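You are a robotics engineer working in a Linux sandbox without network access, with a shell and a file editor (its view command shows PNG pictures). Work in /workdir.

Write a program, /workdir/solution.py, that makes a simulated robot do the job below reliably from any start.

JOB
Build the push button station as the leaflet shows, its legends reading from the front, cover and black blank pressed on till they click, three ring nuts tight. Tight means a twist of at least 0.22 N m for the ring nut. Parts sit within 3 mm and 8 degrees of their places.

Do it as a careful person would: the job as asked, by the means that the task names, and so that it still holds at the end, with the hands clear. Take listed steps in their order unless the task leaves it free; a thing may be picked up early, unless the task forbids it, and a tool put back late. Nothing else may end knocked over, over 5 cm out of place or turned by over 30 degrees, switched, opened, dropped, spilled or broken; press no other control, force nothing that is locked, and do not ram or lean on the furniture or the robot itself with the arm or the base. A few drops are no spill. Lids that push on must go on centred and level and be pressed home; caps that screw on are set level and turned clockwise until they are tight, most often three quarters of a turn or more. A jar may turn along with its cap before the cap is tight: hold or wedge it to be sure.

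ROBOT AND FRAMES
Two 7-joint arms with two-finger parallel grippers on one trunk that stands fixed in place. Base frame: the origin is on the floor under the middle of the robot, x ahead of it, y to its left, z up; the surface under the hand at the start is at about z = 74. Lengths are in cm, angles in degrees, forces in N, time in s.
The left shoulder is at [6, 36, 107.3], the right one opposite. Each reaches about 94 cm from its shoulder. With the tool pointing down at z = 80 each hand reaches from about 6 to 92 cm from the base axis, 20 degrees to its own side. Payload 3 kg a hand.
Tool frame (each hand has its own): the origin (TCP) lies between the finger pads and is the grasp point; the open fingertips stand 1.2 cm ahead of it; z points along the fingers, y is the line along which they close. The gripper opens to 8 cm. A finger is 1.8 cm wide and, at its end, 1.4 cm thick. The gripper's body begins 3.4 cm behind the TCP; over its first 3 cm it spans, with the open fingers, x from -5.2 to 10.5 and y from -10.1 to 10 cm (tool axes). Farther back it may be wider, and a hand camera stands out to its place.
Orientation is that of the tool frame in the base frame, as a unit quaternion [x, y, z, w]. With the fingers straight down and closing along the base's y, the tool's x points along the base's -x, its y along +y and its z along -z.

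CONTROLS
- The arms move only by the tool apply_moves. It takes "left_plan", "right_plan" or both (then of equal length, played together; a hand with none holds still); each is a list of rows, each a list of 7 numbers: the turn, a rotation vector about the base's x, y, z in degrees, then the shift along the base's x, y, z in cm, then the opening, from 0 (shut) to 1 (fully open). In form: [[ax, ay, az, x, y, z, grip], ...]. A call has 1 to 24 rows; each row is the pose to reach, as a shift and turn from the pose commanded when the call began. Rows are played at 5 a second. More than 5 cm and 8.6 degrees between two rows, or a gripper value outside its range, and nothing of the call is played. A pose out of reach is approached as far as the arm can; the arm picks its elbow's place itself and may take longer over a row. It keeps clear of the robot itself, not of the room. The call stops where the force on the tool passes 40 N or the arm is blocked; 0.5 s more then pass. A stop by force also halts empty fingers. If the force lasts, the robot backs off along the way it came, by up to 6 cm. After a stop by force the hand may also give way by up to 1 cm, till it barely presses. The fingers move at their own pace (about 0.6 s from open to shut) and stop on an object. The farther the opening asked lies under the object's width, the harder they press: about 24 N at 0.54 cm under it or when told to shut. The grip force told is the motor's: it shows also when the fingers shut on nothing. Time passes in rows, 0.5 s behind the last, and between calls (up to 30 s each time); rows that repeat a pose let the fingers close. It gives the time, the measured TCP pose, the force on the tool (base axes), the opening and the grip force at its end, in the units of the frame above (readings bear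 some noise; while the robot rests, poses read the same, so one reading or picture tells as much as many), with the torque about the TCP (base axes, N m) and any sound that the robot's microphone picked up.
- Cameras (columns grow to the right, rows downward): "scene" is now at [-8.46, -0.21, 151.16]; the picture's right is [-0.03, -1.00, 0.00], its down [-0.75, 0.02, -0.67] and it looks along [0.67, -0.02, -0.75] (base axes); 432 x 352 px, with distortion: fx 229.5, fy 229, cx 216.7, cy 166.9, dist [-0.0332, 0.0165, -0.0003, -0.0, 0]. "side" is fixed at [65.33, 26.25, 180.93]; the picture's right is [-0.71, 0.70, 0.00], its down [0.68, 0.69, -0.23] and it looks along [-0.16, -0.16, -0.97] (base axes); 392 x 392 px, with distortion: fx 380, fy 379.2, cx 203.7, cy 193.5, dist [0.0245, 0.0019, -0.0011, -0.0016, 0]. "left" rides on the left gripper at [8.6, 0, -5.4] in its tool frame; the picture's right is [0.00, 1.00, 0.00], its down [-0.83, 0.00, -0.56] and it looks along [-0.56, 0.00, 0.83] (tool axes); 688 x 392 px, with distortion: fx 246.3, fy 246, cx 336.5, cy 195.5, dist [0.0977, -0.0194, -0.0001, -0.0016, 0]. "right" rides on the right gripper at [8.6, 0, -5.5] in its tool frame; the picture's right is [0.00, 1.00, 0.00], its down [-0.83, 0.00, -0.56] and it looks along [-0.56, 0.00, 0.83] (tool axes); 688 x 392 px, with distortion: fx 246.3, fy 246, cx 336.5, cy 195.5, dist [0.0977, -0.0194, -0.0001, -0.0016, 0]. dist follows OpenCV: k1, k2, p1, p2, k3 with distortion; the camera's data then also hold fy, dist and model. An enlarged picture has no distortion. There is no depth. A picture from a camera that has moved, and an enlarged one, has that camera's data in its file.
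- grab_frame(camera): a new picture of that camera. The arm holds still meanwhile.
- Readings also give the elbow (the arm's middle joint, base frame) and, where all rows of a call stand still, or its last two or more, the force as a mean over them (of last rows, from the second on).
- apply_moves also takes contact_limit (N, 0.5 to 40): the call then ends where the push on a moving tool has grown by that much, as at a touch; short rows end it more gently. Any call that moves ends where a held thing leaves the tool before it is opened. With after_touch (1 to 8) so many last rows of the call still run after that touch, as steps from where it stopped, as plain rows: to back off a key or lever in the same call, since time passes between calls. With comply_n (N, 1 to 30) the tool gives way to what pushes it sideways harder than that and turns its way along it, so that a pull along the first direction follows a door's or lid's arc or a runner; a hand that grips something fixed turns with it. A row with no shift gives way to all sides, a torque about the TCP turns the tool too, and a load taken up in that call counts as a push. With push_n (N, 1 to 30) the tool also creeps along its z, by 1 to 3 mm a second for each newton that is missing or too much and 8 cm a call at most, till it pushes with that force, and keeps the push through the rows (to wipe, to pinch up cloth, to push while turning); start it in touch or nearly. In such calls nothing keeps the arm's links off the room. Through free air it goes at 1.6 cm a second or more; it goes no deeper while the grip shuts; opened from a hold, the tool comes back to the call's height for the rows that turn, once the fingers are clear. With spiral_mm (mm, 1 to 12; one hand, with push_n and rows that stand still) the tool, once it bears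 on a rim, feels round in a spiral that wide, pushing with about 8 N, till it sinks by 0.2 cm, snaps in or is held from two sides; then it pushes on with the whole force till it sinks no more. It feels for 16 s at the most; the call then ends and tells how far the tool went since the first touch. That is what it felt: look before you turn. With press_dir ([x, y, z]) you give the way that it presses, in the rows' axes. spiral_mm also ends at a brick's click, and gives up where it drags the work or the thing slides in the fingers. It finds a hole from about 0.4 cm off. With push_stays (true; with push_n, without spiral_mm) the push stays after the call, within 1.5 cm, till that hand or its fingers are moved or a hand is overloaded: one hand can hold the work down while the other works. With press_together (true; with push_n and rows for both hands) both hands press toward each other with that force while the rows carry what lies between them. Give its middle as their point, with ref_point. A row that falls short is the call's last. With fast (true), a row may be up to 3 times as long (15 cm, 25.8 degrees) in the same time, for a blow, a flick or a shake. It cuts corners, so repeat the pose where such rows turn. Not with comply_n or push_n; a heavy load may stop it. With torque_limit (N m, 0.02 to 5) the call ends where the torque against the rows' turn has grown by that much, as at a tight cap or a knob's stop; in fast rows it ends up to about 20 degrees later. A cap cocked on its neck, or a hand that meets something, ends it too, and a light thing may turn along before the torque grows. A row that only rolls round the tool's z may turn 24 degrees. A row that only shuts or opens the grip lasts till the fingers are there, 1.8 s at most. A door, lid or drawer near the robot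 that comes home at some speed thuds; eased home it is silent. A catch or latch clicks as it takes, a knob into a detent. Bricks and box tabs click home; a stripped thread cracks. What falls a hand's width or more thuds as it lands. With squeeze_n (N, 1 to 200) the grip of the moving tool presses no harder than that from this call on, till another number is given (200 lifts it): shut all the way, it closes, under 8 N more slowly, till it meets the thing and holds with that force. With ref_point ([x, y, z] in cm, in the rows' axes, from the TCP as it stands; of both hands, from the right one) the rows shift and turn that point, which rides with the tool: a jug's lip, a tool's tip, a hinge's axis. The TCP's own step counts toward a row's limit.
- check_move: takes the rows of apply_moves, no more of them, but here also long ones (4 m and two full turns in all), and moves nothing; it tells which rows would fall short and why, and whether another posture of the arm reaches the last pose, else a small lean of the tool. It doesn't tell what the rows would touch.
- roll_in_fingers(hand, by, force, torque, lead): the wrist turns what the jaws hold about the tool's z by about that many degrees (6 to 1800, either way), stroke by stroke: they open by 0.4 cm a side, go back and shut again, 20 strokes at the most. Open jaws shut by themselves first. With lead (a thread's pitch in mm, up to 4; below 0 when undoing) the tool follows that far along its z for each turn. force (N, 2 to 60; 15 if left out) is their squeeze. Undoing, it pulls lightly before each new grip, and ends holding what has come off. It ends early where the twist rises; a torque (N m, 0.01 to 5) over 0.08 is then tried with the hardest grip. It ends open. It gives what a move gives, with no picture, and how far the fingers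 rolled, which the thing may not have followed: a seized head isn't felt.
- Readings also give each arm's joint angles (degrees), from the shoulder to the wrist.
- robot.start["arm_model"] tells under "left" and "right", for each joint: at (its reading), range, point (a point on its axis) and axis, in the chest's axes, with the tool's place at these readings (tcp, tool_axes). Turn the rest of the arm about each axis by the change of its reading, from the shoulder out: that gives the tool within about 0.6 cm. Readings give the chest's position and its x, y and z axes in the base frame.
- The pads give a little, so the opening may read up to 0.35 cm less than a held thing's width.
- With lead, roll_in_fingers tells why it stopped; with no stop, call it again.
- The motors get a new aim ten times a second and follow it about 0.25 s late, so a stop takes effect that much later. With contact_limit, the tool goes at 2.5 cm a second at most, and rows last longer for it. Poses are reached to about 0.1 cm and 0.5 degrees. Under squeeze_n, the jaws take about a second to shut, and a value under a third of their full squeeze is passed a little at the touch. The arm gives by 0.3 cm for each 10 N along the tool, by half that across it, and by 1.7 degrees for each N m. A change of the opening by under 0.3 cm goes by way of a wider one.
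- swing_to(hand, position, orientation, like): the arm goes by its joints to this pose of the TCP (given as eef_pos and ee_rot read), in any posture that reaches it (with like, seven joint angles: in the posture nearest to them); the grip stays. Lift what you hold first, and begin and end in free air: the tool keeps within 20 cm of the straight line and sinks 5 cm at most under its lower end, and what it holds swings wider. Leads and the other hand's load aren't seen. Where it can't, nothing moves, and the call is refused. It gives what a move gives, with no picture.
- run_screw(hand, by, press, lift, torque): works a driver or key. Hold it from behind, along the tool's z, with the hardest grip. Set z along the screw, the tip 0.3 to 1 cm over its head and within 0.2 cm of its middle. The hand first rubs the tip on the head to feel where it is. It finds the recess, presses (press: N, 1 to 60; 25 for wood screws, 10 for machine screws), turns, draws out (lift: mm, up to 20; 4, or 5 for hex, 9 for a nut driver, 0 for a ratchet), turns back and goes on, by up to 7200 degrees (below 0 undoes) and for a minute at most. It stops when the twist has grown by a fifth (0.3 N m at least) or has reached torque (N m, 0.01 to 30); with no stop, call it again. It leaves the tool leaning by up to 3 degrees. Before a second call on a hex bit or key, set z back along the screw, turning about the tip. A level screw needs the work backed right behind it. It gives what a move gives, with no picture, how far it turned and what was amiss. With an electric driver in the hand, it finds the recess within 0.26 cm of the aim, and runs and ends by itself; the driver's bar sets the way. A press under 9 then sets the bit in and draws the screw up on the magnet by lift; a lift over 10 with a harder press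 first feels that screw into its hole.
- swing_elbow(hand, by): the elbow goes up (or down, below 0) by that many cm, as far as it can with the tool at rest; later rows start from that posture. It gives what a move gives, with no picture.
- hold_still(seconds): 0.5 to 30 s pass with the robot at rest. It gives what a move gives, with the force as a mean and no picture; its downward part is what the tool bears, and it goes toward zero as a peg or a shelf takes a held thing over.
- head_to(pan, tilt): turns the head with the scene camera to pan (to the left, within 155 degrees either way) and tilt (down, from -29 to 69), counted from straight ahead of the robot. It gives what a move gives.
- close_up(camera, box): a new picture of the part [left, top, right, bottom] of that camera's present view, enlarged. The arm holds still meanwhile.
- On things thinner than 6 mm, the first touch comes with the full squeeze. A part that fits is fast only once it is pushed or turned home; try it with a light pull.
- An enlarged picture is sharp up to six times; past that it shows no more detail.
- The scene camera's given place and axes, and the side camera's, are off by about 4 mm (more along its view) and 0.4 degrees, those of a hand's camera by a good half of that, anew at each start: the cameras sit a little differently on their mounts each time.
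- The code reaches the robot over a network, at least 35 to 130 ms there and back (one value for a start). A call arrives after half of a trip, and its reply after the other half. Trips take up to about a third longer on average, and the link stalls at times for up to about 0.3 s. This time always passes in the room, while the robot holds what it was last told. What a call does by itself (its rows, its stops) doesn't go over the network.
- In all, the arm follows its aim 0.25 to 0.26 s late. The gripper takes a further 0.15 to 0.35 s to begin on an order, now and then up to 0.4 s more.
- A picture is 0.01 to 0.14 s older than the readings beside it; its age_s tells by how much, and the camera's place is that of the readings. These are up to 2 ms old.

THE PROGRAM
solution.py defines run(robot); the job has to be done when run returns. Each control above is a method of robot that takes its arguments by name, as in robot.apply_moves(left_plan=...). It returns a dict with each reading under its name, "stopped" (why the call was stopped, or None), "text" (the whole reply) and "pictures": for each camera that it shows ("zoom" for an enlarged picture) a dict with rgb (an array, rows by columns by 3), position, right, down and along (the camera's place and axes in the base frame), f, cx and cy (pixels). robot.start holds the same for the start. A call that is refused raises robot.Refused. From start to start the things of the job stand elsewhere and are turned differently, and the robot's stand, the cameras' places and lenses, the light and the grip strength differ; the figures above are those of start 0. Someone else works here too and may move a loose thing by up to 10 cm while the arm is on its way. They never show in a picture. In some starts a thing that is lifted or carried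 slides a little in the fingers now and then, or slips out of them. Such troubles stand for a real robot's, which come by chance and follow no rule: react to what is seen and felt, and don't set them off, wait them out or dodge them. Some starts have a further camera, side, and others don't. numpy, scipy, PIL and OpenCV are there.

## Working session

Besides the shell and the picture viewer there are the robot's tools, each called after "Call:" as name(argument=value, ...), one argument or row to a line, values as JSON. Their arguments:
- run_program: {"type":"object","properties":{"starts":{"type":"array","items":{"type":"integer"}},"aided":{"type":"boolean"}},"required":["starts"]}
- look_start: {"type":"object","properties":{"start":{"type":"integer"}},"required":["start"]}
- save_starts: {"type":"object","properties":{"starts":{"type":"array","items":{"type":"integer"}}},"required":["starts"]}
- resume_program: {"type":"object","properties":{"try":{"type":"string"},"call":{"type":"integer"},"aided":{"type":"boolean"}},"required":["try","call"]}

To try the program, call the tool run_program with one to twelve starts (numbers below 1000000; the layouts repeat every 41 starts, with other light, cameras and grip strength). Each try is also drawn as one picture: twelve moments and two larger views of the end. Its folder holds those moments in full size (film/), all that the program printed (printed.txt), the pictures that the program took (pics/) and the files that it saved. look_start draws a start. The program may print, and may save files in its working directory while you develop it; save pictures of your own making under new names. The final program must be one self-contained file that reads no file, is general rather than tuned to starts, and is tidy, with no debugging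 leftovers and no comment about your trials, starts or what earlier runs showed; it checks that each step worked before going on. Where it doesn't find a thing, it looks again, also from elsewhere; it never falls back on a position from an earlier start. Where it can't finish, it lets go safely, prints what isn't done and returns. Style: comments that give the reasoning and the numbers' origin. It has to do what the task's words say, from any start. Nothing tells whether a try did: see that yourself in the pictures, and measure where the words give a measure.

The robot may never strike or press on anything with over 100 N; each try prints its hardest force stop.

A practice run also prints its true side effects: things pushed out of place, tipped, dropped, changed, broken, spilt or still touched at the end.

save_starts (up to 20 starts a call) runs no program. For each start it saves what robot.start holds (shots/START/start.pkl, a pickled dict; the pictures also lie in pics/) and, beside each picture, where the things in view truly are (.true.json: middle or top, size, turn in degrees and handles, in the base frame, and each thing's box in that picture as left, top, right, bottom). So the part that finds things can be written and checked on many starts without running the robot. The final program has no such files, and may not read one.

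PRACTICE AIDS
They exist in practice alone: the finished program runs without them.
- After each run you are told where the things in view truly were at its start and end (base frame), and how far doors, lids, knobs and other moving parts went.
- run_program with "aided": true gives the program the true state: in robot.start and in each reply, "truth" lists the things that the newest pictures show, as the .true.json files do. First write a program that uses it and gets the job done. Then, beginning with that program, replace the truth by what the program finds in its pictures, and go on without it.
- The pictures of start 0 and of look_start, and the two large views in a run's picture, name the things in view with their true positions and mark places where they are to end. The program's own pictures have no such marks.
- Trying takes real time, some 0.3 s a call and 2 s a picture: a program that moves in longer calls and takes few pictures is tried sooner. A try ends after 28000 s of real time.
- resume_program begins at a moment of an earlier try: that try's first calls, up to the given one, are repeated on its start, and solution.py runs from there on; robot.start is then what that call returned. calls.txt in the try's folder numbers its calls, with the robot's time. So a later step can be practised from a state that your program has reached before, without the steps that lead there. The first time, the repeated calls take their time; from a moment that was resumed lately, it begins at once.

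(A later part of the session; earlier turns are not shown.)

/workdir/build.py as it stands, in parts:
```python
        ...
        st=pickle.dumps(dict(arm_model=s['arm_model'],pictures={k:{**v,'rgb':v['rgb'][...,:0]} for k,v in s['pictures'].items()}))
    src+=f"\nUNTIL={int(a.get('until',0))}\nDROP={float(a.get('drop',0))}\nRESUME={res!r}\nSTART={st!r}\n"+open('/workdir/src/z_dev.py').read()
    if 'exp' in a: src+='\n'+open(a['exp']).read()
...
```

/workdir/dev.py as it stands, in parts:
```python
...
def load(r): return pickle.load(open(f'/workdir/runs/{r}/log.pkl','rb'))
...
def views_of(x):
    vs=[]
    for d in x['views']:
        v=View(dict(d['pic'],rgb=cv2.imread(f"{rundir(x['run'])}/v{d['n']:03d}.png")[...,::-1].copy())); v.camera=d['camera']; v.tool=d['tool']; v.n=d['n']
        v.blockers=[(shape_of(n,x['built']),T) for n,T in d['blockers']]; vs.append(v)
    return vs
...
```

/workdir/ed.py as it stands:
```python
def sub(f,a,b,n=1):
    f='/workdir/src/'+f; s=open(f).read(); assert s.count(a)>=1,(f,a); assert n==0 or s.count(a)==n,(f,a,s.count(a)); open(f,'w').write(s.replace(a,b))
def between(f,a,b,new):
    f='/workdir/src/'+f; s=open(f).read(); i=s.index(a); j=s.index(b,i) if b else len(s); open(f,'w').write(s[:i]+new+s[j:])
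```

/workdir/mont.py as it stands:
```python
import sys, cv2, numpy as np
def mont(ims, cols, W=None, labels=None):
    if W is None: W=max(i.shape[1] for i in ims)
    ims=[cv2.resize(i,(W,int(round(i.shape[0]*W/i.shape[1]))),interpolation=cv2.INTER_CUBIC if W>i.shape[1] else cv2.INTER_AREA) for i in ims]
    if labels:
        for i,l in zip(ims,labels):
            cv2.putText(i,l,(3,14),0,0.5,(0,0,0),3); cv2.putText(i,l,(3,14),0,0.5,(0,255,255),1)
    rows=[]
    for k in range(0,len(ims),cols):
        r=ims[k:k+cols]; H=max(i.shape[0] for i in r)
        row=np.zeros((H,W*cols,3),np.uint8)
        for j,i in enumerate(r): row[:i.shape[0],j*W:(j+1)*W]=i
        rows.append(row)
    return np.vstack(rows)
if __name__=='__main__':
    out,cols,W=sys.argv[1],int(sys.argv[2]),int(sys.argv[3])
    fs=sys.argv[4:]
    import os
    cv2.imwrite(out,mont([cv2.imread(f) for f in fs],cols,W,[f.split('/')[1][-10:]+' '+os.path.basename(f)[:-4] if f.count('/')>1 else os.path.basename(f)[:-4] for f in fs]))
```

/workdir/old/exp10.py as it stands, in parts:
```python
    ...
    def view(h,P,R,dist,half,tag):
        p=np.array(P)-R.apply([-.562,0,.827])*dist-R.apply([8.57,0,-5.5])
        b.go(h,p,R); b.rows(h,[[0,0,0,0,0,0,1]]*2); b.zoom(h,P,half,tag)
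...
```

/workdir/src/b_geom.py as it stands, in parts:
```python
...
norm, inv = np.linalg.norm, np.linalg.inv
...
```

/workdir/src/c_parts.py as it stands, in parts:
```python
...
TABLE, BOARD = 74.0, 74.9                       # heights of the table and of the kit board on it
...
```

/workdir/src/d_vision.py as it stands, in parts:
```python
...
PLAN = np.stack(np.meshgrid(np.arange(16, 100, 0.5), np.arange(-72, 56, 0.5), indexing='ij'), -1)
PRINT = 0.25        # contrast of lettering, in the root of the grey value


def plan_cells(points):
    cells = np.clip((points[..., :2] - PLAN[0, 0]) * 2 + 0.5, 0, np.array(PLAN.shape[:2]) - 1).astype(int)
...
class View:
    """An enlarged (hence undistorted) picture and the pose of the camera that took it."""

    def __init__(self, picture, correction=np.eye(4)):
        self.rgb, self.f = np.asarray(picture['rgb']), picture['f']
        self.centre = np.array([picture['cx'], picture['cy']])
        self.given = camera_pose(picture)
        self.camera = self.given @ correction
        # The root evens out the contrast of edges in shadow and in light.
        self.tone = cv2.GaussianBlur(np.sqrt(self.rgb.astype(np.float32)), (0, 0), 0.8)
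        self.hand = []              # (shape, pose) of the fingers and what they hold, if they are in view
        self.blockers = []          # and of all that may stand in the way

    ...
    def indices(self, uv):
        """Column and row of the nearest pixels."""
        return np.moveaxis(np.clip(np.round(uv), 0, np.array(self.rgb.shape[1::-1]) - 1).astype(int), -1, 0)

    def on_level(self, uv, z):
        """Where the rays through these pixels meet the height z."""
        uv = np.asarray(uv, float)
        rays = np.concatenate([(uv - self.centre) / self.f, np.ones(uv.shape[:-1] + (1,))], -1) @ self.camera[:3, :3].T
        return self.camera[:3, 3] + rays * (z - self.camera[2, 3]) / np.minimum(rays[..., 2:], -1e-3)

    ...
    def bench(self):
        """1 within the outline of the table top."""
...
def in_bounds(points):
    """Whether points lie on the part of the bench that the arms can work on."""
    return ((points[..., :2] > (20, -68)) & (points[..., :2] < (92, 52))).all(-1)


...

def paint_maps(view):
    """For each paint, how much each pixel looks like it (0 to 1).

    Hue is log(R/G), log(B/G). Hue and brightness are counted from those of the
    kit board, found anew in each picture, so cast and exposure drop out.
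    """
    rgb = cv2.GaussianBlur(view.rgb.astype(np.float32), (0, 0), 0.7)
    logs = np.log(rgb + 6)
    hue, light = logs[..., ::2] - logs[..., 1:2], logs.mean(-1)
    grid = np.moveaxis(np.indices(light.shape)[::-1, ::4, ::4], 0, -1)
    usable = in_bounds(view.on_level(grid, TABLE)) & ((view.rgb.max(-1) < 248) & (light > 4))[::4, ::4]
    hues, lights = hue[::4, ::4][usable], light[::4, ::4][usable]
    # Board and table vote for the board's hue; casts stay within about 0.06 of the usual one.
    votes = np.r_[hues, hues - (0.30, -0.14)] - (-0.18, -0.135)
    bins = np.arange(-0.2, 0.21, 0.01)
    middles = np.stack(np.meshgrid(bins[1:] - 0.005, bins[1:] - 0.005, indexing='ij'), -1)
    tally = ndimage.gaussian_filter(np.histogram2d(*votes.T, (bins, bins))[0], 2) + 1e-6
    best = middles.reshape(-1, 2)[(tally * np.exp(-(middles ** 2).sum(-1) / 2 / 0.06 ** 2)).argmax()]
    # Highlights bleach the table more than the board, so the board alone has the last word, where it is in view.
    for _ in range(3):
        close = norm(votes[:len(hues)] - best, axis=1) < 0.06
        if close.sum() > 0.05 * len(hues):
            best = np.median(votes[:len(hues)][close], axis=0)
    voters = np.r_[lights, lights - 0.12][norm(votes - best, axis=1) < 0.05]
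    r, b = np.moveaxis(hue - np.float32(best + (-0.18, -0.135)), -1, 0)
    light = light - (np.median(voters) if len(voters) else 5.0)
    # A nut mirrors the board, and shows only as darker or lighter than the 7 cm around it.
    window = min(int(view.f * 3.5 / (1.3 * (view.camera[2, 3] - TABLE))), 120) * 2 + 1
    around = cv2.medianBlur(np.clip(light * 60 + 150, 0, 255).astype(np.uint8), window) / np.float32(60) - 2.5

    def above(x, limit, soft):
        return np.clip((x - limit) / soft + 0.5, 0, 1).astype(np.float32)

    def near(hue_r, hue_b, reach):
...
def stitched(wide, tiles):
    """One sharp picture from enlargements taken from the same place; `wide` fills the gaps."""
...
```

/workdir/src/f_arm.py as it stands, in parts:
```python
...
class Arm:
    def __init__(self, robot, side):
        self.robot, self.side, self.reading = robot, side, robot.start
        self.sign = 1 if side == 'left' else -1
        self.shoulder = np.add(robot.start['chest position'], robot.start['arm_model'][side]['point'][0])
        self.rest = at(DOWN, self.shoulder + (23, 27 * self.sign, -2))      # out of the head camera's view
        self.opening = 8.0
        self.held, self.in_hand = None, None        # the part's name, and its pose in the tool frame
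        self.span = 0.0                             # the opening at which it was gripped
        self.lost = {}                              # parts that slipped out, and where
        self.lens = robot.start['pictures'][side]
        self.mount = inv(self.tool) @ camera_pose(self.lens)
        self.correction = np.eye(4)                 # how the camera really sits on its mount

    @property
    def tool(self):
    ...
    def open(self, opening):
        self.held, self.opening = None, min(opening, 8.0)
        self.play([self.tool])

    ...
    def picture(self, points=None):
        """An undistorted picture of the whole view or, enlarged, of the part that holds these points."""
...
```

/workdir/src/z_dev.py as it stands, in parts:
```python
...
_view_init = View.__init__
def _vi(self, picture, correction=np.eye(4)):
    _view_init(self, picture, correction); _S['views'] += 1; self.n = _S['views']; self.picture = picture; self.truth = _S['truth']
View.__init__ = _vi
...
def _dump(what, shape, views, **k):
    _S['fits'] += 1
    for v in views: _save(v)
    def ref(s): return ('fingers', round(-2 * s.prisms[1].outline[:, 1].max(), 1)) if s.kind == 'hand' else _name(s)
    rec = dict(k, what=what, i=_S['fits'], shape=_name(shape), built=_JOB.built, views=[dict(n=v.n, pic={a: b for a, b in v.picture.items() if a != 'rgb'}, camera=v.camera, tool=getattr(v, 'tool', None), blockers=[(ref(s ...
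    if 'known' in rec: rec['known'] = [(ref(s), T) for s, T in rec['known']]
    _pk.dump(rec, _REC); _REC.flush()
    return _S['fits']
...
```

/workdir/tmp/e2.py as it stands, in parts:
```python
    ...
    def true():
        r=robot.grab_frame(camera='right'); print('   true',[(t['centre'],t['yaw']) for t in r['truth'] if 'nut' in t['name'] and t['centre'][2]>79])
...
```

Call:
save_starts(
  starts=[1019,1020,1021,1022,1023,1024,1025,1026,1027,1028,1029,1030,1031,1032,1033,1034,1035,1036,1037,1038],
)

```text
shots/1019: start.pkl, pics/000_scene.true.json, pics/000_right.true.json, pics/000_left.true.json, pics/000_side.true.json
shots/1020: start.pkl, pics/000_scene.true.json, pics/000_right.true.json, pics/000_left.true.json, pics/000_side.true.json
shots/1021: start.pkl, pics/000_scene.true.json, pics/000_right.true.json, pics/000_left.true.json, pics/000_side.true.json
shots/1022: start.pkl, pics/000_scene.true.json, pics/000_right.true.json, pics/000_left.true.json, pics/000_side.true.json
shots/1023: start.pkl, pics/000_scene.true.json, pics/000_right.true.json, pics/000_left.true.json, pics/000_side.true.json
shots/1024: start.pkl, pics/000_scene.true.json, pics/000_right.true.json, pics/000_left.true.json, pics/000_side.true.json
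shots/1025: start.pkl, pics/000_scene.true.json, pics/000_right.true.json, pics/000_left.true.json, pics/000_side.true.json
shots/1026: start.pkl, pics/000_scene.true.json, pics/000_right.true.json, pics/000_left.true.json, pics/000_side.true.json
shots/1027: start.pkl, pics/000_scene.true.json, pics/000_right.true.json, pics/000_left.true.json, pics/000_side.true.json
shots/1028: start.pkl, pics/000_scene.true.json, pics/000_right.true.json, pics/000_left.true.json, pics/000_side.true.json
shots/1029: start.pkl, pics/000_scene.true.json, pics/000_right.true.json, pics/000_left.true.json, pics/000_side.true.json
shots/1030: start.pkl, pics/000_scene.true.json, pics/000_right.true.json, pics/000_left.true.json, pics/000_side.true.json
shots/1031: start.pkl, pics/000_scene.true.json, pics/000_right.true.json, pics/000_left.true.json, pics/000_side.true.json
shots/1032: start.pkl, pics/000_scene.true.json, pics/000_right.true.json, pics/000_left.true.json, pics/000_side.true.json
shots/1033: start.pkl, pics/000_scene.true.json, pics/000_right.true.json, pics/000_left.true.json, pics/000_side.true.json
shots/1034: start.pkl, pics/000_scene.true.json, pics/000_right.true.json, pics/000_left.true.json, pics/000_side.true.json
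shots/1035: start.pkl, pics/000_scene.true.json, pics/000_right.true.json, pics/000_left.true.json, pics/000_side.true.json
shots/1036: start.pkl, pics/000_scene.true.json, pics/000_right.true.json, pics/000_left.true.json, pics/000_side.true.json
shots/1037: start.pkl, pics/000_scene.true.json, pics/000_right.true.json, pics/000_left.true.json, pics/000_side.true.json
shots/1038: start.pkl, pics/000_scene.true.json, pics/000_right.true.json, pics/000_left.true.json, pics/000_side.true.json
```

Call:
save_starts(
  starts=[1039,1040,1041,1042,1043,1044,1045,1046,1047,1048,1049,1050,1051,1052,1053,1054,1055,1056,1057,1058],
)

```text
shots/1039: start.pkl, pics/000_scene.true.json, pics/000_right.true.json, pics/000_left.true.json, pics/000_side.true.json
shots/1040: start.pkl, pics/000_scene.true.json, pics/000_right.true.json, pics/000_left.true.json, pics/000_side.true.json
shots/1041: start.pkl, pics/000_scene.true.json, pics/000_right.true.json, pics/000_left.true.json, pics/000_side.true.json
shots/1042: start.pkl, pics/000_scene.true.json, pics/000_right.true.json, pics/000_left.true.json, pics/000_side.true.json
shots/1043: start.pkl, pics/000_scene.true.json, pics/000_right.true.json, pics/000_left.true.json, pics/000_side.true.json
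shots/1044: start.pkl, pics/000_scene.true.json, pics/000_right.true.json, pics/000_left.true.json, pics/000_side.true.json
shots/1045: start.pkl, pics/000_scene.true.json, pics/000_right.true.json, pics/000_left.true.json, pics/000_side.true.json
shots/1046: start.pkl, pics/000_scene.true.json, pics/000_right.true.json, pics/000_left.true.json, pics/000_side.true.json
shots/1047: start.pkl, pics/000_scene.true.json, pics/000_right.true.json, pics/000_left.true.json, pics/000_side.true.json
shots/1048: start.pkl, pics/000_scene.true.json, pics/000_right.true.json, pics/000_left.true.json, pics/000_side.true.json
shots/1049: start.pkl, pics/000_scene.true.json, pics/000_right.true.json, pics/000_left.true.json, pics/000_side.true.json
shots/1050: start.pkl, pics/000_scene.true.json, pics/000_right.true.json, pics/000_left.true.json, pics/000_side.true.json
shots/1051: start.pkl, pics/000_scene.true.json, pics/000_right.true.json, pics/000_left.true.json, pics/000_side.true.json
shots/1052: start.pkl, pics/000_scene.true.json, pics/000_right.true.json, pics/000_left.true.json, pics/000_side.true.json
shots/1053: start.pkl, pics/000_scene.true.json, pics/000_right.true.json, pics/000_left.true.json, pics/000_side.true.json
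shots/1054: start.pkl, pics/000_scene.true.json, pics/000_right.true.json, pics/000_left.true.json, pics/000_side.true.json
shots/1055: start.pkl, pics/000_scene.true.json, pics/000_right.true.json, pics/000_left.true.json, pics/000_side.true.json
shots/1056: start.pkl, pics/000_scene.true.json, pics/000_right.true.json, pics/000_left.true.json, pics/000_side.true.json
shots/1057: start.pkl, pics/000_scene.true.json, pics/000_right.true.json, pics/000_left.true.json, pics/000_side.true.json
shots/1058: start.pkl, pics/000_scene.true.json, pics/000_right.true.json, pics/000_left.true.json, pics/000_side.true.json
```

Call:
save_starts(
  starts=[1059,1060,1061,1062,1063,1064,1065,1066,1067,1068,1069,1070,1071,1072,1073,1074,1075,1076,1077,1078],
)

```text
shots/1059: start.pkl, pics/000_scene.true.json, pics/000_right.true.json, pics/000_left.true.json, pics/000_side.true.json
shots/1060: start.pkl, pics/000_scene.true.json, pics/000_right.true.json, pics/000_left.true.json, pics/000_side.true.json
shots/1061: start.pkl, pics/000_scene.true.json, pics/000_right.true.json, pics/000_left.true.json, pics/000_side.true.json
shots/1062: start.pkl, pics/000_scene.true.json, pics/000_right.true.json, pics/000_left.true.json, pics/000_side.true.json
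shots/1063: start.pkl, pics/000_scene.true.json, pics/000_right.true.json, pics/000_left.true.json, pics/000_side.true.json
shots/1064: start.pkl, pics/000_scene.true.json, pics/000_right.true.json, pics/000_left.true.json, pics/000_side.true.json
shots/1065: start.pkl, pics/000_scene.true.json, pics/000_right.true.json, pics/000_left.true.json, pics/000_side.true.json
shots/1066: start.pkl, pics/000_scene.true.json, pics/000_right.true.json, pics/000_left.true.json, pics/000_side.true.json
shots/1067: start.pkl, pics/000_scene.true.json, pics/000_right.true.json, pics/000_left.true.json, pics/000_side.true.json
shots/1068: start.pkl, pics/000_scene.true.json, pics/000_right.true.json, pics/000_left.true.json, pics/000_side.true.json
shots/1069: start.pkl, pics/000_scene.true.json, pics/000_right.true.json, pics/000_left.true.json, pics/000_side.true.json
shots/1070: start.pkl, pics/000_scene.true.json, pics/000_right.true.json, pics/000_left.true.json, pics/000_side.true.json
shots/1071: start.pkl, pics/000_scene.true.json, pics/000_right.true.json, pics/000_left.true.json, pics/000_side.true.json
shots/1072: start.pkl, pics/000_scene.true.json, pics/000_right.true.json, pics/000_left.true.json, pics/000_side.true.json
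shots/1073: start.pkl, pics/000_scene.true.json, pics/000_right.true.json, pics/000_left.true.json, pics/000_side.true.json
shots/1074: start.pkl, pics/000_scene.true.json, pics/000_right.true.json, pics/000_left.true.json, pics/000_side.true.json
shots/1075: start.pkl, pics/000_scene.true.json, pics/000_right.true.json, pics/000_left.true.json, pics/000_side.true.json
shots/1076: start.pkl, pics/000_scene.true.json, pics/000_right.true.json, pics/000_left.true.json, pics/000_side.true.json
shots/1077: start.pkl, pics/000_scene.true.json, pics/000_right.true.json, pics/000_left.true.json, pics/000_side.true.json
shots/1078: start.pkl, pics/000_scene.true.json, pics/000_right.true.json, pics/000_left.true.json, pics/000_side.true.json
```

Call:
save_starts(
  starts=[1079,1080,1081,1082,1083,1084,1085,1086,1087,1088,1089,1090,1091,1092,1093,1094,1095,1096,1097,1098],
)

```text
shots/1079: start.pkl, pics/000_scene.true.json, pics/000_right.true.json, pics/000_left.true.json, pics/000_side.true.json
shots/1080: start.pkl, pics/000_scene.true.json, pics/000_right.true.json, pics/000_left.true.json, pics/000_side.true.json
shots/1081: start.pkl, pics/000_scene.true.json, pics/000_right.true.json, pics/000_left.true.json, pics/000_side.true.json
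shots/1082: start.pkl, pics/000_scene.true.json, pics/000_right.true.json, pics/000_left.true.json, pics/000_side.true.json
shots/1083: start.pkl, pics/000_scene.true.json, pics/000_right.true.json, pics/000_left.true.json, pics/000_side.true.json
shots/1084: start.pkl, pics/000_scene.true.json, pics/000_right.true.json, pics/000_left.true.json, pics/000_side.true.json
shots/1085: start.pkl, pics/000_scene.true.json, pics/000_right.true.json, pics/000_left.true.json, pics/000_side.true.json
shots/1086: start.pkl, pics/000_scene.true.json, pics/000_right.true.json, pics/000_left.true.json, pics/000_side.true.json
shots/1087: start.pkl, pics/000_scene.true.json, pics/000_right.true.json, pics/000_left.true.json, pics/000_side.true.json
shots/1088: start.pkl, pics/000_scene.true.json, pics/000_right.true.json, pics/000_left.true.json, pics/000_side.true.json
shots/1089: start.pkl, pics/000_scene.true.json, pics/000_right.true.json, pics/000_left.true.json, pics/000_side.true.json
shots/1090: start.pkl, pics/000_scene.true.json, pics/000_right.true.json, pics/000_left.true.json, pics/000_side.true.json
shots/1091: start.pkl, pics/000_scene.true.json, pics/000_right.true.json, pics/000_left.true.json, pics/000_side.true.json
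shots/1092: start.pkl, pics/000_scene.true.json, pics/000_right.true.json, pics/000_left.true.json, pics/000_side.true.json
shots/1093: start.pkl, pics/000_scene.true.json, pics/000_right.true.json, pics/000_left.true.json, pics/000_side.true.json
shots/1094: start.pkl, pics/000_scene.true.json, pics/000_right.true.json, pics/000_left.true.json, pics/000_side.true.json
shots/1095: start.pkl, pics/000_scene.true.json, pics/000_right.true.json, pics/000_left.true.json, pics/000_side.true.json
shots/1096: start.pkl, pics/000_scene.true.json, pics/000_right.true.json, pics/000_left.true.json, pics/000_side.true.json
shots/1097: start.pkl, pics/000_scene.true.json, pics/000_right.true.json, pics/000_left.true.json, pics/000_side.true.json
shots/1098: start.pkl, pics/000_scene.true.json, pics/000_right.true.json, pics/000_left.true.json, pics/000_side.true.json
```

Call:
save_starts(
  starts=[1099,1100,1101,1102,1103,1104,1105,1106,1107,1108,1109,1110,1111,1112,1113,1114,1115,1116,1117,1118],
)

```text
shots/1099: start.pkl, pics/000_scene.true.json, pics/000_right.true.json, pics/000_left.true.json, pics/000_side.true.json
shots/1100: start.pkl, pics/000_scene.true.json, pics/000_right.true.json, pics/000_left.true.json, pics/000_side.true.json
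shots/1101: start.pkl, pics/000_scene.true.json, pics/000_right.true.json, pics/000_left.true.json, pics/000_side.true.json
shots/1102: start.pkl, pics/000_scene.true.json, pics/000_right.true.json, pics/000_left.true.json, pics/000_side.true.json
shots/1103: start.pkl, pics/000_scene.true.json, pics/000_right.true.json, pics/000_left.true.json, pics/000_side.true.json
shots/1104: start.pkl, pics/000_scene.true.json, pics/000_right.true.json, pics/000_left.true.json, pics/000_side.true.json
shots/1105: start.pkl, pics/000_scene.true.json, pics/000_right.true.json, pics/000_left.true.json, pics/000_side.true.json
shots/1106: start.pkl, pics/000_scene.true.json, pics/000_right.true.json, pics/000_left.true.json, pics/000_side.true.json
shots/1107: start.pkl, pics/000_scene.true.json, pics/000_right.true.json, pics/000_left.true.json, pics/000_side.true.json
shots/1108: start.pkl, pics/000_scene.true.json, pics/000_right.true.json, pics/000_left.true.json, pics/000_side.true.json
shots/1109: start.pkl, pics/000_scene.true.json, pics/000_right.true.json, pics/000_left.true.json, pics/000_side.true.json
shots/1110: start.pkl, pics/000_scene.true.json, pics/000_right.true.json, pics/000_left.true.json, pics/000_side.true.json
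shots/1111: start.pkl, pics/000_scene.true.json, pics/000_right.true.json, pics/000_left.true.json, pics/000_side.true.json
shots/1112: start.pkl, pics/000_scene.true.json, pics/000_right.true.json, pics/000_left.true.json, pics/000_side.true.json
shots/1113: start.pkl, pics/000_scene.true.json, pics/000_right.true.json, pics/000_left.true.json, pics/000_side.true.json
shots/1114: start.pkl, pics/000_scene.true.json, pics/000_right.true.json, pics/000_left.true.json, pics/000_side.true.json
shots/1115: start.pkl, pics/000_scene.true.json, pics/000_right.true.json, pics/000_left.true.json, pics/000_side.true.json
shots/1116: start.pkl, pics/000_scene.true.json, pics/000_right.true.json, pics/000_left.true.json, pics/000_side.true.json
shots/1117: start.pkl, pics/000_scene.true.json, pics/000_right.true.json, pics/000_left.true.json, pics/000_side.true.json
shots/1118: start.pkl, pics/000_scene.true.json, pics/000_right.true.json, pics/000_left.true.json, pics/000_side.true.json
```

Call:
save_starts(
  starts=[1119,1120,1121,1122,1123,1124,1125,1126,1127,1128,1129,1130,1131,1132,1133,1134,1135,1136,1137,1138],
)

```text
shots/1119: start.pkl, pics/000_scene.true.json, pics/000_right.true.json, pics/000_left.true.json, pics/000_side.true.json
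shots/1120: start.pkl, pics/000_scene.true.json, pics/000_right.true.json, pics/000_left.true.json, pics/000_side.true.json
shots/1121: start.pkl, pics/000_scene.true.json, pics/000_right.true.json, pics/000_left.true.json, pics/000_side.true.json
shots/1122: start.pkl, pics/000_scene.true.json, pics/000_right.true.json, pics/000_left.true.json, pics/000_side.true.json
shots/1123: start.pkl, pics/000_scene.true.json, pics/000_right.true.json, pics/000_left.true.json, pics/000_side.true.json
shots/1124: start.pkl, pics/000_scene.true.json, pics/000_right.true.json, pics/000_left.true.json, pics/000_side.true.json
shots/1125: start.pkl, pics/000_scene.true.json, pics/000_right.true.json, pics/000_left.true.json, pics/000_side.true.json
shots/1126: start.pkl, pics/000_scene.true.json, pics/000_right.true.json, pics/000_left.true.json, pics/000_side.true.json
shots/1127: start.pkl, pics/000_scene.true.json, pics/000_right.true.json, pics/000_left.true.json, pics/000_side.true.json
shots/1128: start.pkl, pics/000_scene.true.json, pics/000_right.true.json, pics/000_left.true.json, pics/000_side.true.json
shots/1129: start.pkl, pics/000_scene.true.json, pics/000_right.true.json, pics/000_left.true.json, pics/000_side.true.json
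shots/1130: start.pkl, pics/000_scene.true.json, pics/000_right.true.json, pics/000_left.true.json, pics/000_side.true.json
shots/1131: start.pkl, pics/000_scene.true.json, pics/000_right.true.json, pics/000_left.true.json, pics/000_side.true.json
shots/1132: start.pkl, pics/000_scene.true.json, pics/000_right.true.json, pics/000_left.true.json, pics/000_side.true.json
shots/1133: start.pkl, pics/000_scene.true.json, pics/000_right.true.json, pics/000_left.true.json, pics/000_side.true.json
shots/1134: start.pkl, pics/000_scene.true.json, pics/000_right.true.json, pics/000_left.true.json, pics/000_side.true.json
shots/1135: start.pkl, pics/000_scene.true.json, pics/000_right.true.json, pics/000_left.true.json, pics/000_side.true.json
shots/1136: start.pkl, pics/000_scene.true.json, pics/000_right.true.json, pics/000_left.true.json, pics/000_side.true.json
shots/1137: start.pkl, pics/000_scene.true.json, pics/000_right.true.json, pics/000_left.true.json, pics/000_side.true.json
shots/1138: start.pkl, pics/000_scene.true.json, pics/000_right.true.json, pics/000_left.true.json, pics/000_side.true.json
```

Call:
save_starts(
  starts=[1139,1140,1141,1142,1143,1144,1145,1146,1147,1148,1149,1150,1151,1152,1153,1154,1155,1156,1157,1158],
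)

```text
shots/1139: start.pkl, pics/000_scene.true.json, pics/000_right.true.json, pics/000_left.true.json, pics/000_side.true.json
shots/1140: start.pkl, pics/000_scene.true.json, pics/000_right.true.json, pics/000_left.true.json, pics/000_side.true.json
shots/1141: start.pkl, pics/000_scene.true.json, pics/000_right.true.json, pics/000_left.true.json, pics/000_side.true.json
shots/1142: start.pkl, pics/000_scene.true.json, pics/000_right.true.json, pics/000_left.true.json, pics/000_side.true.json
shots/1143: start.pkl, pics/000_scene.true.json, pics/000_right.true.json, pics/000_left.true.json, pics/000_side.true.json
shots/1144: start.pkl, pics/000_scene.true.json, pics/000_right.true.json, pics/000_left.true.json, pics/000_side.true.json
shots/1145: start.pkl, pics/000_scene.true.json, pics/000_right.true.json, pics/000_left.true.json, pics/000_side.true.json
shots/1146: start.pkl, pics/000_scene.true.json, pics/000_right.true.json, pics/000_left.true.json, pics/000_side.true.json
shots/1147: start.pkl, pics/000_scene.true.json, pics/000_right.true.json, pics/000_left.true.json, pics/000_side.true.json
shots/1148: start.pkl, pics/000_scene.true.json, pics/000_right.true.json, pics/000_left.true.json, pics/000_side.true.json
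shots/1149: start.pkl, pics/000_scene.true.json, pics/000_right.true.json, pics/000_left.true.json, pics/000_side.true.json
shots/1150: start.pkl, pics/000_scene.true.json, pics/000_right.true.json, pics/000_left.true.json, pics/000_side.true.json
shots/1151: start.pkl, pics/000_scene.true.json, pics/000_right.true.json, pics/000_left.true.json, pics/000_side.true.json
shots/1152: start.pkl, pics/000_scene.true.json, pics/000_right.true.json, pics/000_left.true.json, pics/000_side.true.json
shots/1153: start.pkl, pics/000_scene.true.json, pics/000_right.true.json, pics/000_left.true.json, pics/000_side.true.json
shots/1154: start.pkl, pics/000_scene.true.json, pics/000_right.true.json, pics/000_left.true.json, pics/000_side.true.json
shots/1155: start.pkl, pics/000_scene.true.json, pics/000_right.true.json, pics/000_left.true.json, pics/000_side.true.json
shots/1156: start.pkl, pics/000_scene.true.json, pics/000_right.true.json, pics/000_left.true.json, pics/000_side.true.json
shots/1157: start.pkl, pics/000_scene.true.json, pics/000_right.true.json, pics/000_left.true.json, pics/000_side.true.json
shots/1158: start.pkl, pics/000_scene.true.json, pics/000_right.true.json, pics/000_left.true.json, pics/000_side.true.json
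```

Call:
save_starts(
  starts=[1159,1160,1161,1162,1163,1164,1165,1166,1167,1168,1169,1170,1171,1172,1173,1174,1175,1176,1177,1178],
)

```text
shots/1159: start.pkl, pics/000_scene.true.json, pics/000_right.true.json, pics/000_left.true.json, pics/000_side.true.json
shots/1160: start.pkl, pics/000_scene.true.json, pics/000_right.true.json, pics/000_left.true.json, pics/000_side.true.json
shots/1161: start.pkl, pics/000_scene.true.json, pics/000_right.true.json, pics/000_left.true.json, pics/000_side.true.json
shots/1162: start.pkl, pics/000_scene.true.json, pics/000_right.true.json, pics/000_left.true.json, pics/000_side.true.json
shots/1163: start.pkl, pics/000_scene.true.json, pics/000_right.true.json, pics/000_left.true.json, pics/000_side.true.json
shots/1164: start.pkl, pics/000_scene.true.json, pics/000_right.true.json, pics/000_left.true.json, pics/000_side.true.json
shots/1165: start.pkl, pics/000_scene.true.json, pics/000_right.true.json, pics/000_left.true.json, pics/000_side.true.json
shots/1166: start.pkl, pics/000_scene.true.json, pics/000_right.true.json, pics/000_left.true.json, pics/000_side.true.json
shots/1167: start.pkl, pics/000_scene.true.json, pics/000_right.true.json, pics/000_left.true.json, pics/000_side.true.json
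shots/1168: start.pkl, pics/000_scene.true.json, pics/000_right.true.json, pics/000_left.true.json, pics/000_side.true.json
shots/1169: start.pkl, pics/000_scene.true.json, pics/000_right.true.json, pics/000_left.true.json, pics/000_side.true.json
shots/1170: start.pkl, pics/000_scene.true.json, pics/000_right.true.json, pics/000_left.true.json, pics/000_side.true.json
shots/1171: start.pkl, pics/000_scene.true.json, pics/000_right.true.json, pics/000_left.true.json, pics/000_side.true.json
shots/1172: start.pkl, pics/000_scene.true.json, pics/000_right.true.json, pics/000_left.true.json, pics/000_side.true.json
shots/1173: start.pkl, pics/000_scene.true.json, pics/000_right.true.json, pics/000_left.true.json, pics/000_side.true.json
shots/1174: start.pkl, pics/000_scene.true.json, pics/000_right.true.json, pics/000_left.true.json, pics/000_side.true.json
shots/1175: start.pkl, pics/000_scene.true.json, pics/000_right.true.json, pics/000_left.true.json, pics/000_side.true.json
shots/1176: start.pkl, pics/000_scene.true.json, pics/000_right.true.json, pics/000_left.true.json, pics/000_side.true.json
shots/1177: start.pkl, pics/000_scene.true.json, pics/000_right.true.json, pics/000_left.true.json, pics/000_side.true.json
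shots/1178: start.pkl, pics/000_scene.true.json, pics/000_right.true.json, pics/000_left.true.json, pics/000_side.true.json
```

Call:
save_starts(
  starts=[1179,1180,1181,1182,1183,1184,1185,1186,1187,1188,1189,1190,1191,1192,1193,1194,1195,1196,1197,1198],
)

```text
shots/1179: start.pkl, pics/000_scene.true.json, pics/000_right.true.json, pics/000_left.true.json, pics/000_side.true.json
shots/1180: start.pkl, pics/000_scene.true.json, pics/000_right.true.json, pics/000_left.true.json, pics/000_side.true.json
shots/1181: start.pkl, pics/000_scene.true.json, pics/000_right.true.json, pics/000_left.true.json, pics/000_side.true.json
shots/1182: start.pkl, pics/000_scene.true.json, pics/000_right.true.json, pics/000_left.true.json, pics/000_side.true.json
shots/1183: start.pkl, pics/000_scene.true.json, pics/000_right.true.json, pics/000_left.true.json, pics/000_side.true.json
shots/1184: start.pkl, pics/000_scene.true.json, pics/000_right.true.json, pics/000_left.true.json, pics/000_side.true.json
shots/1185: start.pkl, pics/000_scene.true.json, pics/000_right.true.json, pics/000_left.true.json, pics/000_side.true.json
shots/1186: start.pkl, pics/000_scene.true.json, pics/000_right.true.json, pics/000_left.true.json, pics/000_side.true.json
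shots/1187: start.pkl, pics/000_scene.true.json, pics/000_right.true.json, pics/000_left.true.json, pics/000_side.true.json
shots/1188: start.pkl, pics/000_scene.true.json, pics/000_right.true.json, pics/000_left.true.json, pics/000_side.true.json
shots/1189: start.pkl, pics/000_scene.true.json, pics/000_right.true.json, pics/000_left.true.json, pics/000_side.true.json
shots/1190: start.pkl, pics/000_scene.true.json, pics/000_right.true.json, pics/000_left.true.json, pics/000_side.true.json
shots/1191: start.pkl, pics/000_scene.true.json, pics/000_right.true.json, pics/000_left.true.json, pics/000_side.true.json
shots/1192: start.pkl, pics/000_scene.true.json, pics/000_right.true.json, pics/000_left.true.json, pics/000_side.true.json
shots/1193: start.pkl, pics/000_scene.true.json, pics/000_right.true.json, pics/000_left.true.json, pics/000_side.true.json
shots/1194: start.pkl, pics/000_scene.true.json, pics/000_right.true.json, pics/000_left.true.json, pics/000_side.true.json
shots/1195: start.pkl, pics/000_scene.true.json, pics/000_right.true.json, pics/000_left.true.json, pics/000_side.true.json
shots/1196: start.pkl, pics/000_scene.true.json, pics/000_right.true.json, pics/000_left.true.json, pics/000_side.true.json
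shots/1197: start.pkl, pics/000_scene.true.json, pics/000_right.true.json, pics/000_left.true.json, pics/000_side.true.json
shots/1198: start.pkl, pics/000_scene.true.json, pics/000_right.true.json, pics/000_left.true.json, pics/000_side.true.json
```

```bash
cd /workdir && cat > tmp/c2.py <<'E'
from dev import *
import json,os
out={}
for d in sorted(glob.glob('shots/*'),key=lambda d:int(d[6:])):
    s=int(d[6:]); st=pickle.load(open(d+'/start.pkl','rb')); B=None
    for f in glob.glob(d+'/pics/*.true.json'):
        j=json.load(open(f)); j=j if isinstance(j,list) else j.get('things',j)
        for t in j:
            if 'kit board' in t['name']: B=t
    if B is None: print(s,'no board'); continue
    c=np.array(B['centre']); out[s]={}
    for cam in ('scene','left','right'):
        v=View(st['pictures'][cam]); rgb=cv2.GaussianBlur(v.rgb.astype(np.float32),(0,0),0.7); L=np.log(rgb+6); hue=L[...,::2]-L[...,1:2]
        g=np.moveaxis(np.indices(L.shape[:2])[::-1],0,-1); P=v.on_level(g,BOARD); dd=abs(P[...,:2]-c[:2])
        onb=(dd<(15,33)).all(-1)&(L.mean(-1)>3.8); ont=((dd>(18,38)).any(-1))&(P[...,0]>c[0]-18)&(P[...,0]<c[0]+30)&(dd[...,1]<46)&(L.mean(-1)>3.8)
        def mode(h):
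            if len(h)<200: return np.full(2,np.nan)
            b=np.arange(-.7,.7,.01); H=ndimage.gaussian_filter(np.histogram2d(*h.T,(b,b))[0],2); m=b[list(np.unravel_index(H.argmax(),H.shape))]+.005
            for _ in range(3): m=np.median(h[norm(h-m,axis=1)<.06],axis=0)
            return m
        hb=mode(hue[onb]); ht=mode(hue[ont&(norm(hue-hb-(.3,-.14),axis=-1)<.15)])
        k=onb&(norm(hue-hb,axis=-1)<.06); kt=ont&(norm(hue-ht,axis=-1)<.08)
        out[s][cam]=np.r_[hb,ht-hb,np.median(rgb[k][:,1]) if k.any() else np.nan,(rgb[kt].max(-1)>246).mean() if kt.any() else np.nan,np.median(abs(v.rgb[k][:,1]-rgb[k][:,1])) if k.any() else np.nan]
pickle.dump(out,open('tmp/casts.pkl','wb'))
S=list(out)
for cam in ('scene','left','right'):
    A=np.array([out[s][cam] for s in S]); print(cam,'mean',np.nanmean(A,0),'sd',np.nanstd(A,0)); print('  min',np.nanmin(A,0),'max',np.nanmax(A,0))
    d=norm(A[:,:2]-(-.18,-.135),axis=1)
    for k in np.argsort(-np.nan_to_num(d))[:7]: print('   ',S[k],round(d[k],2),A[k])
A=np.array([[out[s][c][:2] for c in('scene','left','right')] for s in S]); A=A[~np.isnan(A).any((1,2))]
print(np.corrcoef(A.reshape(len(A),-1).T))
E
./py tmp/c2.py
```

```text
scene mean [ -0.167  -0.135   0.29   -0.148 169.397   0.044   0.631] sd [ 0.038  0.034  0.009  0.006 14.757  0.117  0.07 ]
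  min [ -0.235  -0.226   0.237  -0.165 128.368   0.      0.501] max [  0.004  -0.041   0.309  -0.128 212.446   0.726   0.875]
    410 0.2 [  0.004  -0.221   0.288  -0.148 156.535   0.414   0.662]
    1175 0.19 [ -0.016  -0.226   0.237  -0.138 198.207   0.315   0.754]
    1078 0.16 [ -0.043  -0.217   0.296  -0.155 161.128   0.027   0.668]
    1035 0.15 [ -0.047  -0.204   0.29   -0.156 141.309   0.      0.687]
    1060 0.13 [ -0.074  -0.208   0.287  -0.158 164.051   0.      0.608]
    1177 0.12 [ -0.108  -0.225   0.269  -0.147 179.319   0.198   0.704]
    1170 0.11 [ -0.235  -0.042   0.285  -0.141 173.31    0.      0.538]
left mean [ -0.176  -0.139   0.298  -0.142 155.406   0.013   0.416] sd [ 0.037  0.039  0.007  0.008 16.867  0.064  0.035]
  min [ -0.286  -0.234   0.282  -0.166 108.368   0.      0.361] max [ -0.059  -0.017   0.316  -0.117 210.721   0.727   0.535]
    1183 0.14 [ -0.286  -0.042   0.293  -0.135 164.15    0.      0.389]
    1189 0.14 [ -0.276  -0.035   0.316  -0.133 135.373   0.      0.418]
    1014 0.13 [ -0.059  -0.193   0.299  -0.145 140.495   0.      0.434]
    1029 0.13 [ -0.084  -0.221   0.284  -0.137 167.15    0.056   0.477]
    1055 0.13 [ -0.22   -0.017   0.302  -0.141 155.351   0.      0.402]
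    1178 0.12 [ -0.25   -0.04    0.298  -0.143 155.995   0.      0.441]
    18 0.12 [ -0.268  -0.059   0.312  -0.147 139.994   0.      0.424]
right mean [ -0.181  -0.135   0.303  -0.151 144.676   0.005   0.416] sd [ 0.036  0.04   0.008  0.007 16.437  0.027  0.032]
  min [ -0.291  -0.281   0.261  -0.166 101.654   0.      0.365] max [ -0.032  -0.017   0.324  -0.13  189.05    0.239   0.53 ]
    1035 0.18 [ -0.032  -0.23    0.302  -0.153 127.35    0.      0.383]
    1005 0.15 [ -0.214  -0.281   0.295  -0.143 164.469   0.      0.426]
    1055 0.14 [ -0.251  -0.017   0.307  -0.148 168.223   0.      0.413]
    15 0.13 [ -0.098  -0.231   0.306  -0.157 127.692   0.      0.385]
    1177 0.13 [ -0.076  -0.204   0.281  -0.155 150.457   0.      0.416]
    1101 0.12 [ -0.291  -0.093   0.312  -0.144 116.405   0.      0.395]
    1067 0.11 [ -0.283  -0.086   0.315  -0.155 156.436   0.      0.46 ]
[[ 1.    -0.744  0.343 -0.317  0.47  -0.389]
 [-0.744  1.    -0.437  0.705 -0.482  0.714]
 [ 0.343 -0.437  1.    -0.697  0.459 -0.445]
 [-0.317  0.705 -0.697  1.    -0.418  0.75 ]
 [ 0.47  -0.482  0.459 -0.418  1.    -0.625]
 [-0.389  0.714 -0.445  0.75  -0.625  1.   ]]
```

```bash
cd /workdir && grep -n "View(" src/*.py; grep -n -E "\.rgb|\.tone" src/[a-y]*.py | grep -v "shape\[" | cut -c1-170; grep -n "MISHAPS =" -B1 -A2 src/*.py; sed -n 1,40p src/a_head.py
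```

```text
src/f_arm.py:224:        view = View(reply['pictures']['zoom'], self.correction)
src/g_cell.py:179:            uv = View(wide).project([(50, y, BOARD), (50, y - 30, BOARD)])
src/g_cell.py:183:        view = View(stitched(wide, tiles))
src/d_vision.py:23:        self.rgb, self.f = np.asarray(picture['rgb']), picture['f']
src/d_vision.py:28:        self.tone = cv2.GaussianBlur(np.sqrt(self.rgb.astype(np.float32)), (0, 0), 0.8)
src/d_vision.py:119:    rgb = cv2.GaussianBlur(view.rgb.astype(np.float32), (0, 0), 0.7)
src/d_vision.py:123:    usable = in_bounds(view.on_level(grid, TABLE)) & ((view.rgb.max(-1) < 248) & (light > 4))[::4, ::4]
src/d_vision.py:186:    profile = sum(sample(view.tone, line + k * along) for k in (-2, 0, 2)) / 3
src/e_find.py:176:        dx, dy = cv2.Sobel(view.tone, -1, 1, 0), cv2.Sobel(view.tone, -1, 0, 1)
src/e_find.py:178:        edges = cv2.Canny((view.tone * 15.9).astype(np.uint8), 16, 30) > 0
src/e_find.py:266:        tone = view.tone.mean(-1)
src/f_arm.py-8-# A picture that shows nothing usable, or an empty list of options, ends in one of the latter three.
src/f_arm.py:9:MISHAPS = Setback, ValueError, LookupError, cv2.error
src/f_arm.py-10-
src/f_arm.py-11-
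"""Builds the push button station: operators, cover, legend plates, ring nuts, blank.

Every part is described as a few prisms. The same description serves to find
the part by its colours, to measure its pose by its edges (on the bench and in
the fingers) and to keep the hand clear of it. Lengths are in cm, angles in
degrees, forces in N, torques in N m; a pose is a 4 x 4 matrix.
"""
from collections import Counter, namedtuple
from contextlib import suppress
from functools import cached_property, lru_cache
from itertools import product

import cv2
import numpy as np
from scipy import ndimage, spatial
from scipy.spatial.transform import Rotation
```

```bash
cd /workdir && cp -r src old/src_v10 && cat > tmp/p.py <<'E'
from ed import sub
sub('d_vision.py','''PRINT = 0.25        # contrast of lettering, in the root of the grey value
''','''PRINT = 0.25        # contrast of lettering, in the root of the grey value
# Hues are log(R/G), log(B/G): that of the kit board in plain light, and that of the table counted from it.
MINT, WOOD = np.array([-0.175, -0.135]), np.array([0.30, -0.145])
''')
sub('d_vision.py','''    def __init__(self, picture, correction=np.eye(4)):
        self.rgb, self.f = np.asarray(picture['rgb']), picture['f']
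''','''    def __init__(self, picture, correction=np.eye(4), mint=MINT):
        self.rgb, self.f = np.asarray(picture['rgb']), picture['f']
        self.mint = mint            # the hue in which this camera is known to show the board
''')
sub('d_vision.py','''def paint_maps(view):
    """For each paint, how much each pixel looks like it (0 to 1).

    Hue is log(R/G), log(B/G). Hue and brightness are counted from those of the
    kit board, found anew in each picture, so cast and exposure drop out.
    """
    rgb = cv2.GaussianBlur(view.rgb.astype(np.float32), (0, 0), 0.7)
    logs = np.log(rgb + 6)
    hue, light = logs[..., ::2] - logs[..., 1:2], logs.mean(-1)
    grid = np.moveaxis(np.indices(light.shape)[::-1, ::4, ::4], 0, -1)
    usable = in_bounds(view.on_level(grid, TABLE)) & ((view.rgb.max(-1) < 248) & (light > 4))[::4, ::4]
    hues, lights = hue[::4, ::4][usable], light[::4, ::4][usable]
    # Board and table vote for the board's hue; casts stay within about 0.06 of the usual one.
    votes = np.r_[hues, hues - (0.30, -0.14)] - (-0.18, -0.135)
    bins = np.arange(-0.2, 0.21, 0.01)
    middles = np.stack(np.meshgrid(bins[1:] - 0.005, bins[1:] - 0.005, indexing='ij'), -1)
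    tally = ndimage.gaussian_filter(np.histogram2d(*votes.T, (bins, bins))[0], 2) + 1e-6
    best = middles.reshape(-1, 2)[(tally * np.exp(-(middles ** 2).sum(-1) / 2 / 0.06 ** 2)).argmax()]
    # Highlights bleach the table more than the board, so the board alone has the last word, where it is in view.
    for _ in range(3):
        close = norm(votes[:len(hues)] - best, axis=1) < 0.06
        if close.sum() > 0.05 * len(hues):
            best = np.median(votes[:len(hues)][close], axis=0)
    voters = np.r_[lights, lights - 0.12][norm(votes - best, axis=1) < 0.05]
    r, b = np.moveaxis(hue - np.float32(best + (-0.18, -0.135)), -1, 0)
''','''def colours(view):
    """Each pixel's smoothed colour, hue and brightness, and a sample of the well lit pixels on the bench."""
    rgb = cv2.GaussianBlur(view.rgb.astype(np.float32), (0, 0), 0.7)
    logs = np.log(rgb + 6)
    hue, light = logs[..., ::2] - logs[..., 1:2], logs.mean(-1)
    grid = np.moveaxis(np.indices(light.shape)[::-1, ::4, ::4], 0, -1)
    usable = in_bounds(view.on_level(grid, TABLE)) & ((view.rgb.max(-1) < 248) & (light > 4))[::4, ::4]
    return rgb, hue, light, tuple(grid[usable].T[::-1])


def board_hue(hues, known=None):
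    """The board's hue, for which both board and table vote.

    Light and camera shift all hues by up to 0.2, so a warm board can look like
    a cool table. A camera's first picture, which shows both, settles that;
    its later ones stay within about 0.04 of the hue then known.
    """
    usual, spread, join = (MINT, 0.15, np.multiply) if known is None else (known, 0.04, np.add)
    bins = np.arange(-0.35, 0.36, 0.01)
    middles = np.stack(np.meshgrid(bins[1:] - 0.005, bins[1:] - 0.005, indexing='ij'), -1)
    tally = join(*(ndimage.gaussian_filter(np.histogram2d(*(votes - usual).T, (bins, bins))[0], 2) + 1e-3
                   for votes in (hues, hues - WOOD)))
    best = usual + middles.reshape(-1, 2)[(tally * np.exp(-(middles ** 2).sum(-1) / 2 / spread ** 2)).argmax()]
    # Highlights bleach the table more than the board, so the board alone has the last word, where it is in view.
    for _ in range(3):
        close = norm(hues - best, axis=1) < 0.06
        if close.sum() > 0.05 * len(hues):
            best = np.median(hues[close], axis=0)
    return best


def first_hue(picture):
    _, hue, _, lit = colours(View(picture))
    return board_hue(hue[lit])


def paint_maps(view):
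    """For each paint, how much each pixel looks like it (0 to 1).

    Hue and brightness are counted from those of the kit board, found anew in
    each picture, so cast and exposure drop out.
    """
    rgb, hue, light, lit = colours(view)
    hue = hue - np.float32(board_hue(hue[lit], view.mint))
    voters = np.r_[light[lit], light[lit] - 0.12][norm(np.r_[hue[lit], hue[lit] - WOOD], axis=1) < 0.05]
    r, b = np.moveaxis(hue, -1, 0)
''')
sub('f_arm.py','''        self.correction = np.eye(4)                 # how the camera really sits on its mount
''','''        self.correction = np.eye(4)                 # how the camera really sits on its mount
        self.mint = first_hue(self.lens)
''')
sub('f_arm.py',"View(reply['pictures']['zoom'], self.correction)","View(reply['pictures']['zoom'], self.correction, self.mint)")
sub('g_cell.py',"view = View(stitched(wide, tiles))","view = View(stitched(wide, tiles), mint=first_hue(wide))")
sub('z_dev.py','''def _vi(self, picture, correction=np.eye(4)):
    _view_init(self, picture, correction);''','''def _vi(self, picture, correction=np.eye(4), mint=MINT):
    _view_init(self, picture, correction, mint);''')
sub('z_dev.py',"camera=v.camera, tool=","camera=v.camera, mint=v.mint, tool=")
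E
./py tmp/p.py && sed -i "s/v.camera=d\['camera'\];/v.camera=d['camera']; v.mint=d.get('mint',MINT);/" dev.py && cat > tmp/c3.py <<'E'
from dev import *
C=pickle.load(open('tmp/casts.pkl','rb')); E=[]
rng=np.random.default_rng(0)
for s in C:
    st=pickle.load(open(f'shots/{s}/start.pkl','rb'))
    for cam in C[s]:
        p=st['pictures'][cam]; h=first_hue(p); _,hue,_,lit=colours(View(p)); H=hue[lit]
        nb=(norm(H-h,axis=1)<.06).mean(); nt=(norm(H-h-WOOD,axis=1)<.06).mean()
        # the same picture under a harsher cast and exposure
        t=rng.choice([-1,1])*np.array([.2,-.11])+MINT-h; g=rng.choice([.8,1,1.15])
        q=dict(p,rgb=np.clip((p['rgb']+6.)*g*np.exp([t[0]-t.sum()/3,-t.sum()/3,t[1]-t.sum()/3])-6,0,255).astype(np.uint8))
        E.append((norm(h-C[s][cam][:2]),s,cam,h,nb,nt,len(H),norm(first_hue(q)-h-t),g))
print(len(E),'nan',[(e[1],e[2],e[3],e[4],e[5]) for e in E if np.isnan(e[0])])
E=[e for e in E if not np.isnan(e[0])]
for k,sg in ((0,-1),(4,1),(5,1),(7,-1)):
    print('by',k)
    for e in sorted(E,key=lambda e:sg*e[k])[:5]: print('  %.3f %d %s %s b%.3f t%.3f n%d harsh %.3f g%.2f'%e)
E
./py tmp/c3.py
```

```text
660 nan []
by 0
  0.005 1010 scene [-0.19  -0.122] b0.210 t0.221 n1305 harsh 0.006 g1.15
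  0.005 0 right [-0.157 -0.142] b0.339 t0.350 n9936 harsh 0.003 g0.80
  0.004 1195 right [-0.205 -0.068] b0.249 t0.388 n10314 harsh 0.002 g1.00
  0.004 1180 right [-0.21  -0.129] b0.092 t0.584 n8675 harsh 0.001 g1.00
  0.004 1156 right [-0.191 -0.156] b0.309 t0.355 n9541 harsh 0.001 g0.80
by 4
  0.001 1127 left [-0.147 -0.167] b0.058 t0.490 n8641 harsh 0.001 g1.15
  0.000 1034 left [-0.17  -0.141] b0.065 t0.512 n8267 harsh 0.001 g0.80
  0.003 1122 right [-0.192 -0.11 ] b0.079 t0.646 n9000 harsh 0.002 g1.00
  0.004 1078 right [-0.14  -0.167] b0.082 t0.568 n9347 harsh 0.001 g1.15
  0.001 1164 left [-0.157 -0.136] b0.083 t0.379 n7585 harsh 0.001 g1.15
by 5
  0.001 1175 scene [-0.017 -0.226] b0.168 t0.053 n1611 harsh 0.180 g0.80
  0.002 9 scene [-0.191 -0.131] b0.223 t0.107 n1211 harsh 0.008 g1.15
  0.002 1043 scene [-0.132 -0.134] b0.161 t0.112 n1325 harsh 0.001 g1.00
  0.001 1069 scene [-0.139 -0.169] b0.248 t0.134 n1558 harsh 0.006 g1.15
  0.001 1100 left [-0.164 -0.093] b0.455 t0.165 n5598 harsh 0.001 g0.80
by 7
  0.001 1175 scene [-0.017 -0.226] b0.168 t0.053 n1611 harsh 0.180 g0.80
  0.002 1177 scene [-0.106 -0.226] b0.237 t0.320 n2331 harsh 0.011 g1.15
  0.001 1060 left [-0.086 -0.181] b0.311 t0.268 n6107 harsh 0.009 g1.15
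  0.002 9 scene [-0.191 -0.131] b0.223 t0.107 n1211 harsh 0.008 g1.15
  0.001 1171 scene [-0.196 -0.106] b0.169 t0.299 n2167 harsh 0.006 g1.15
```

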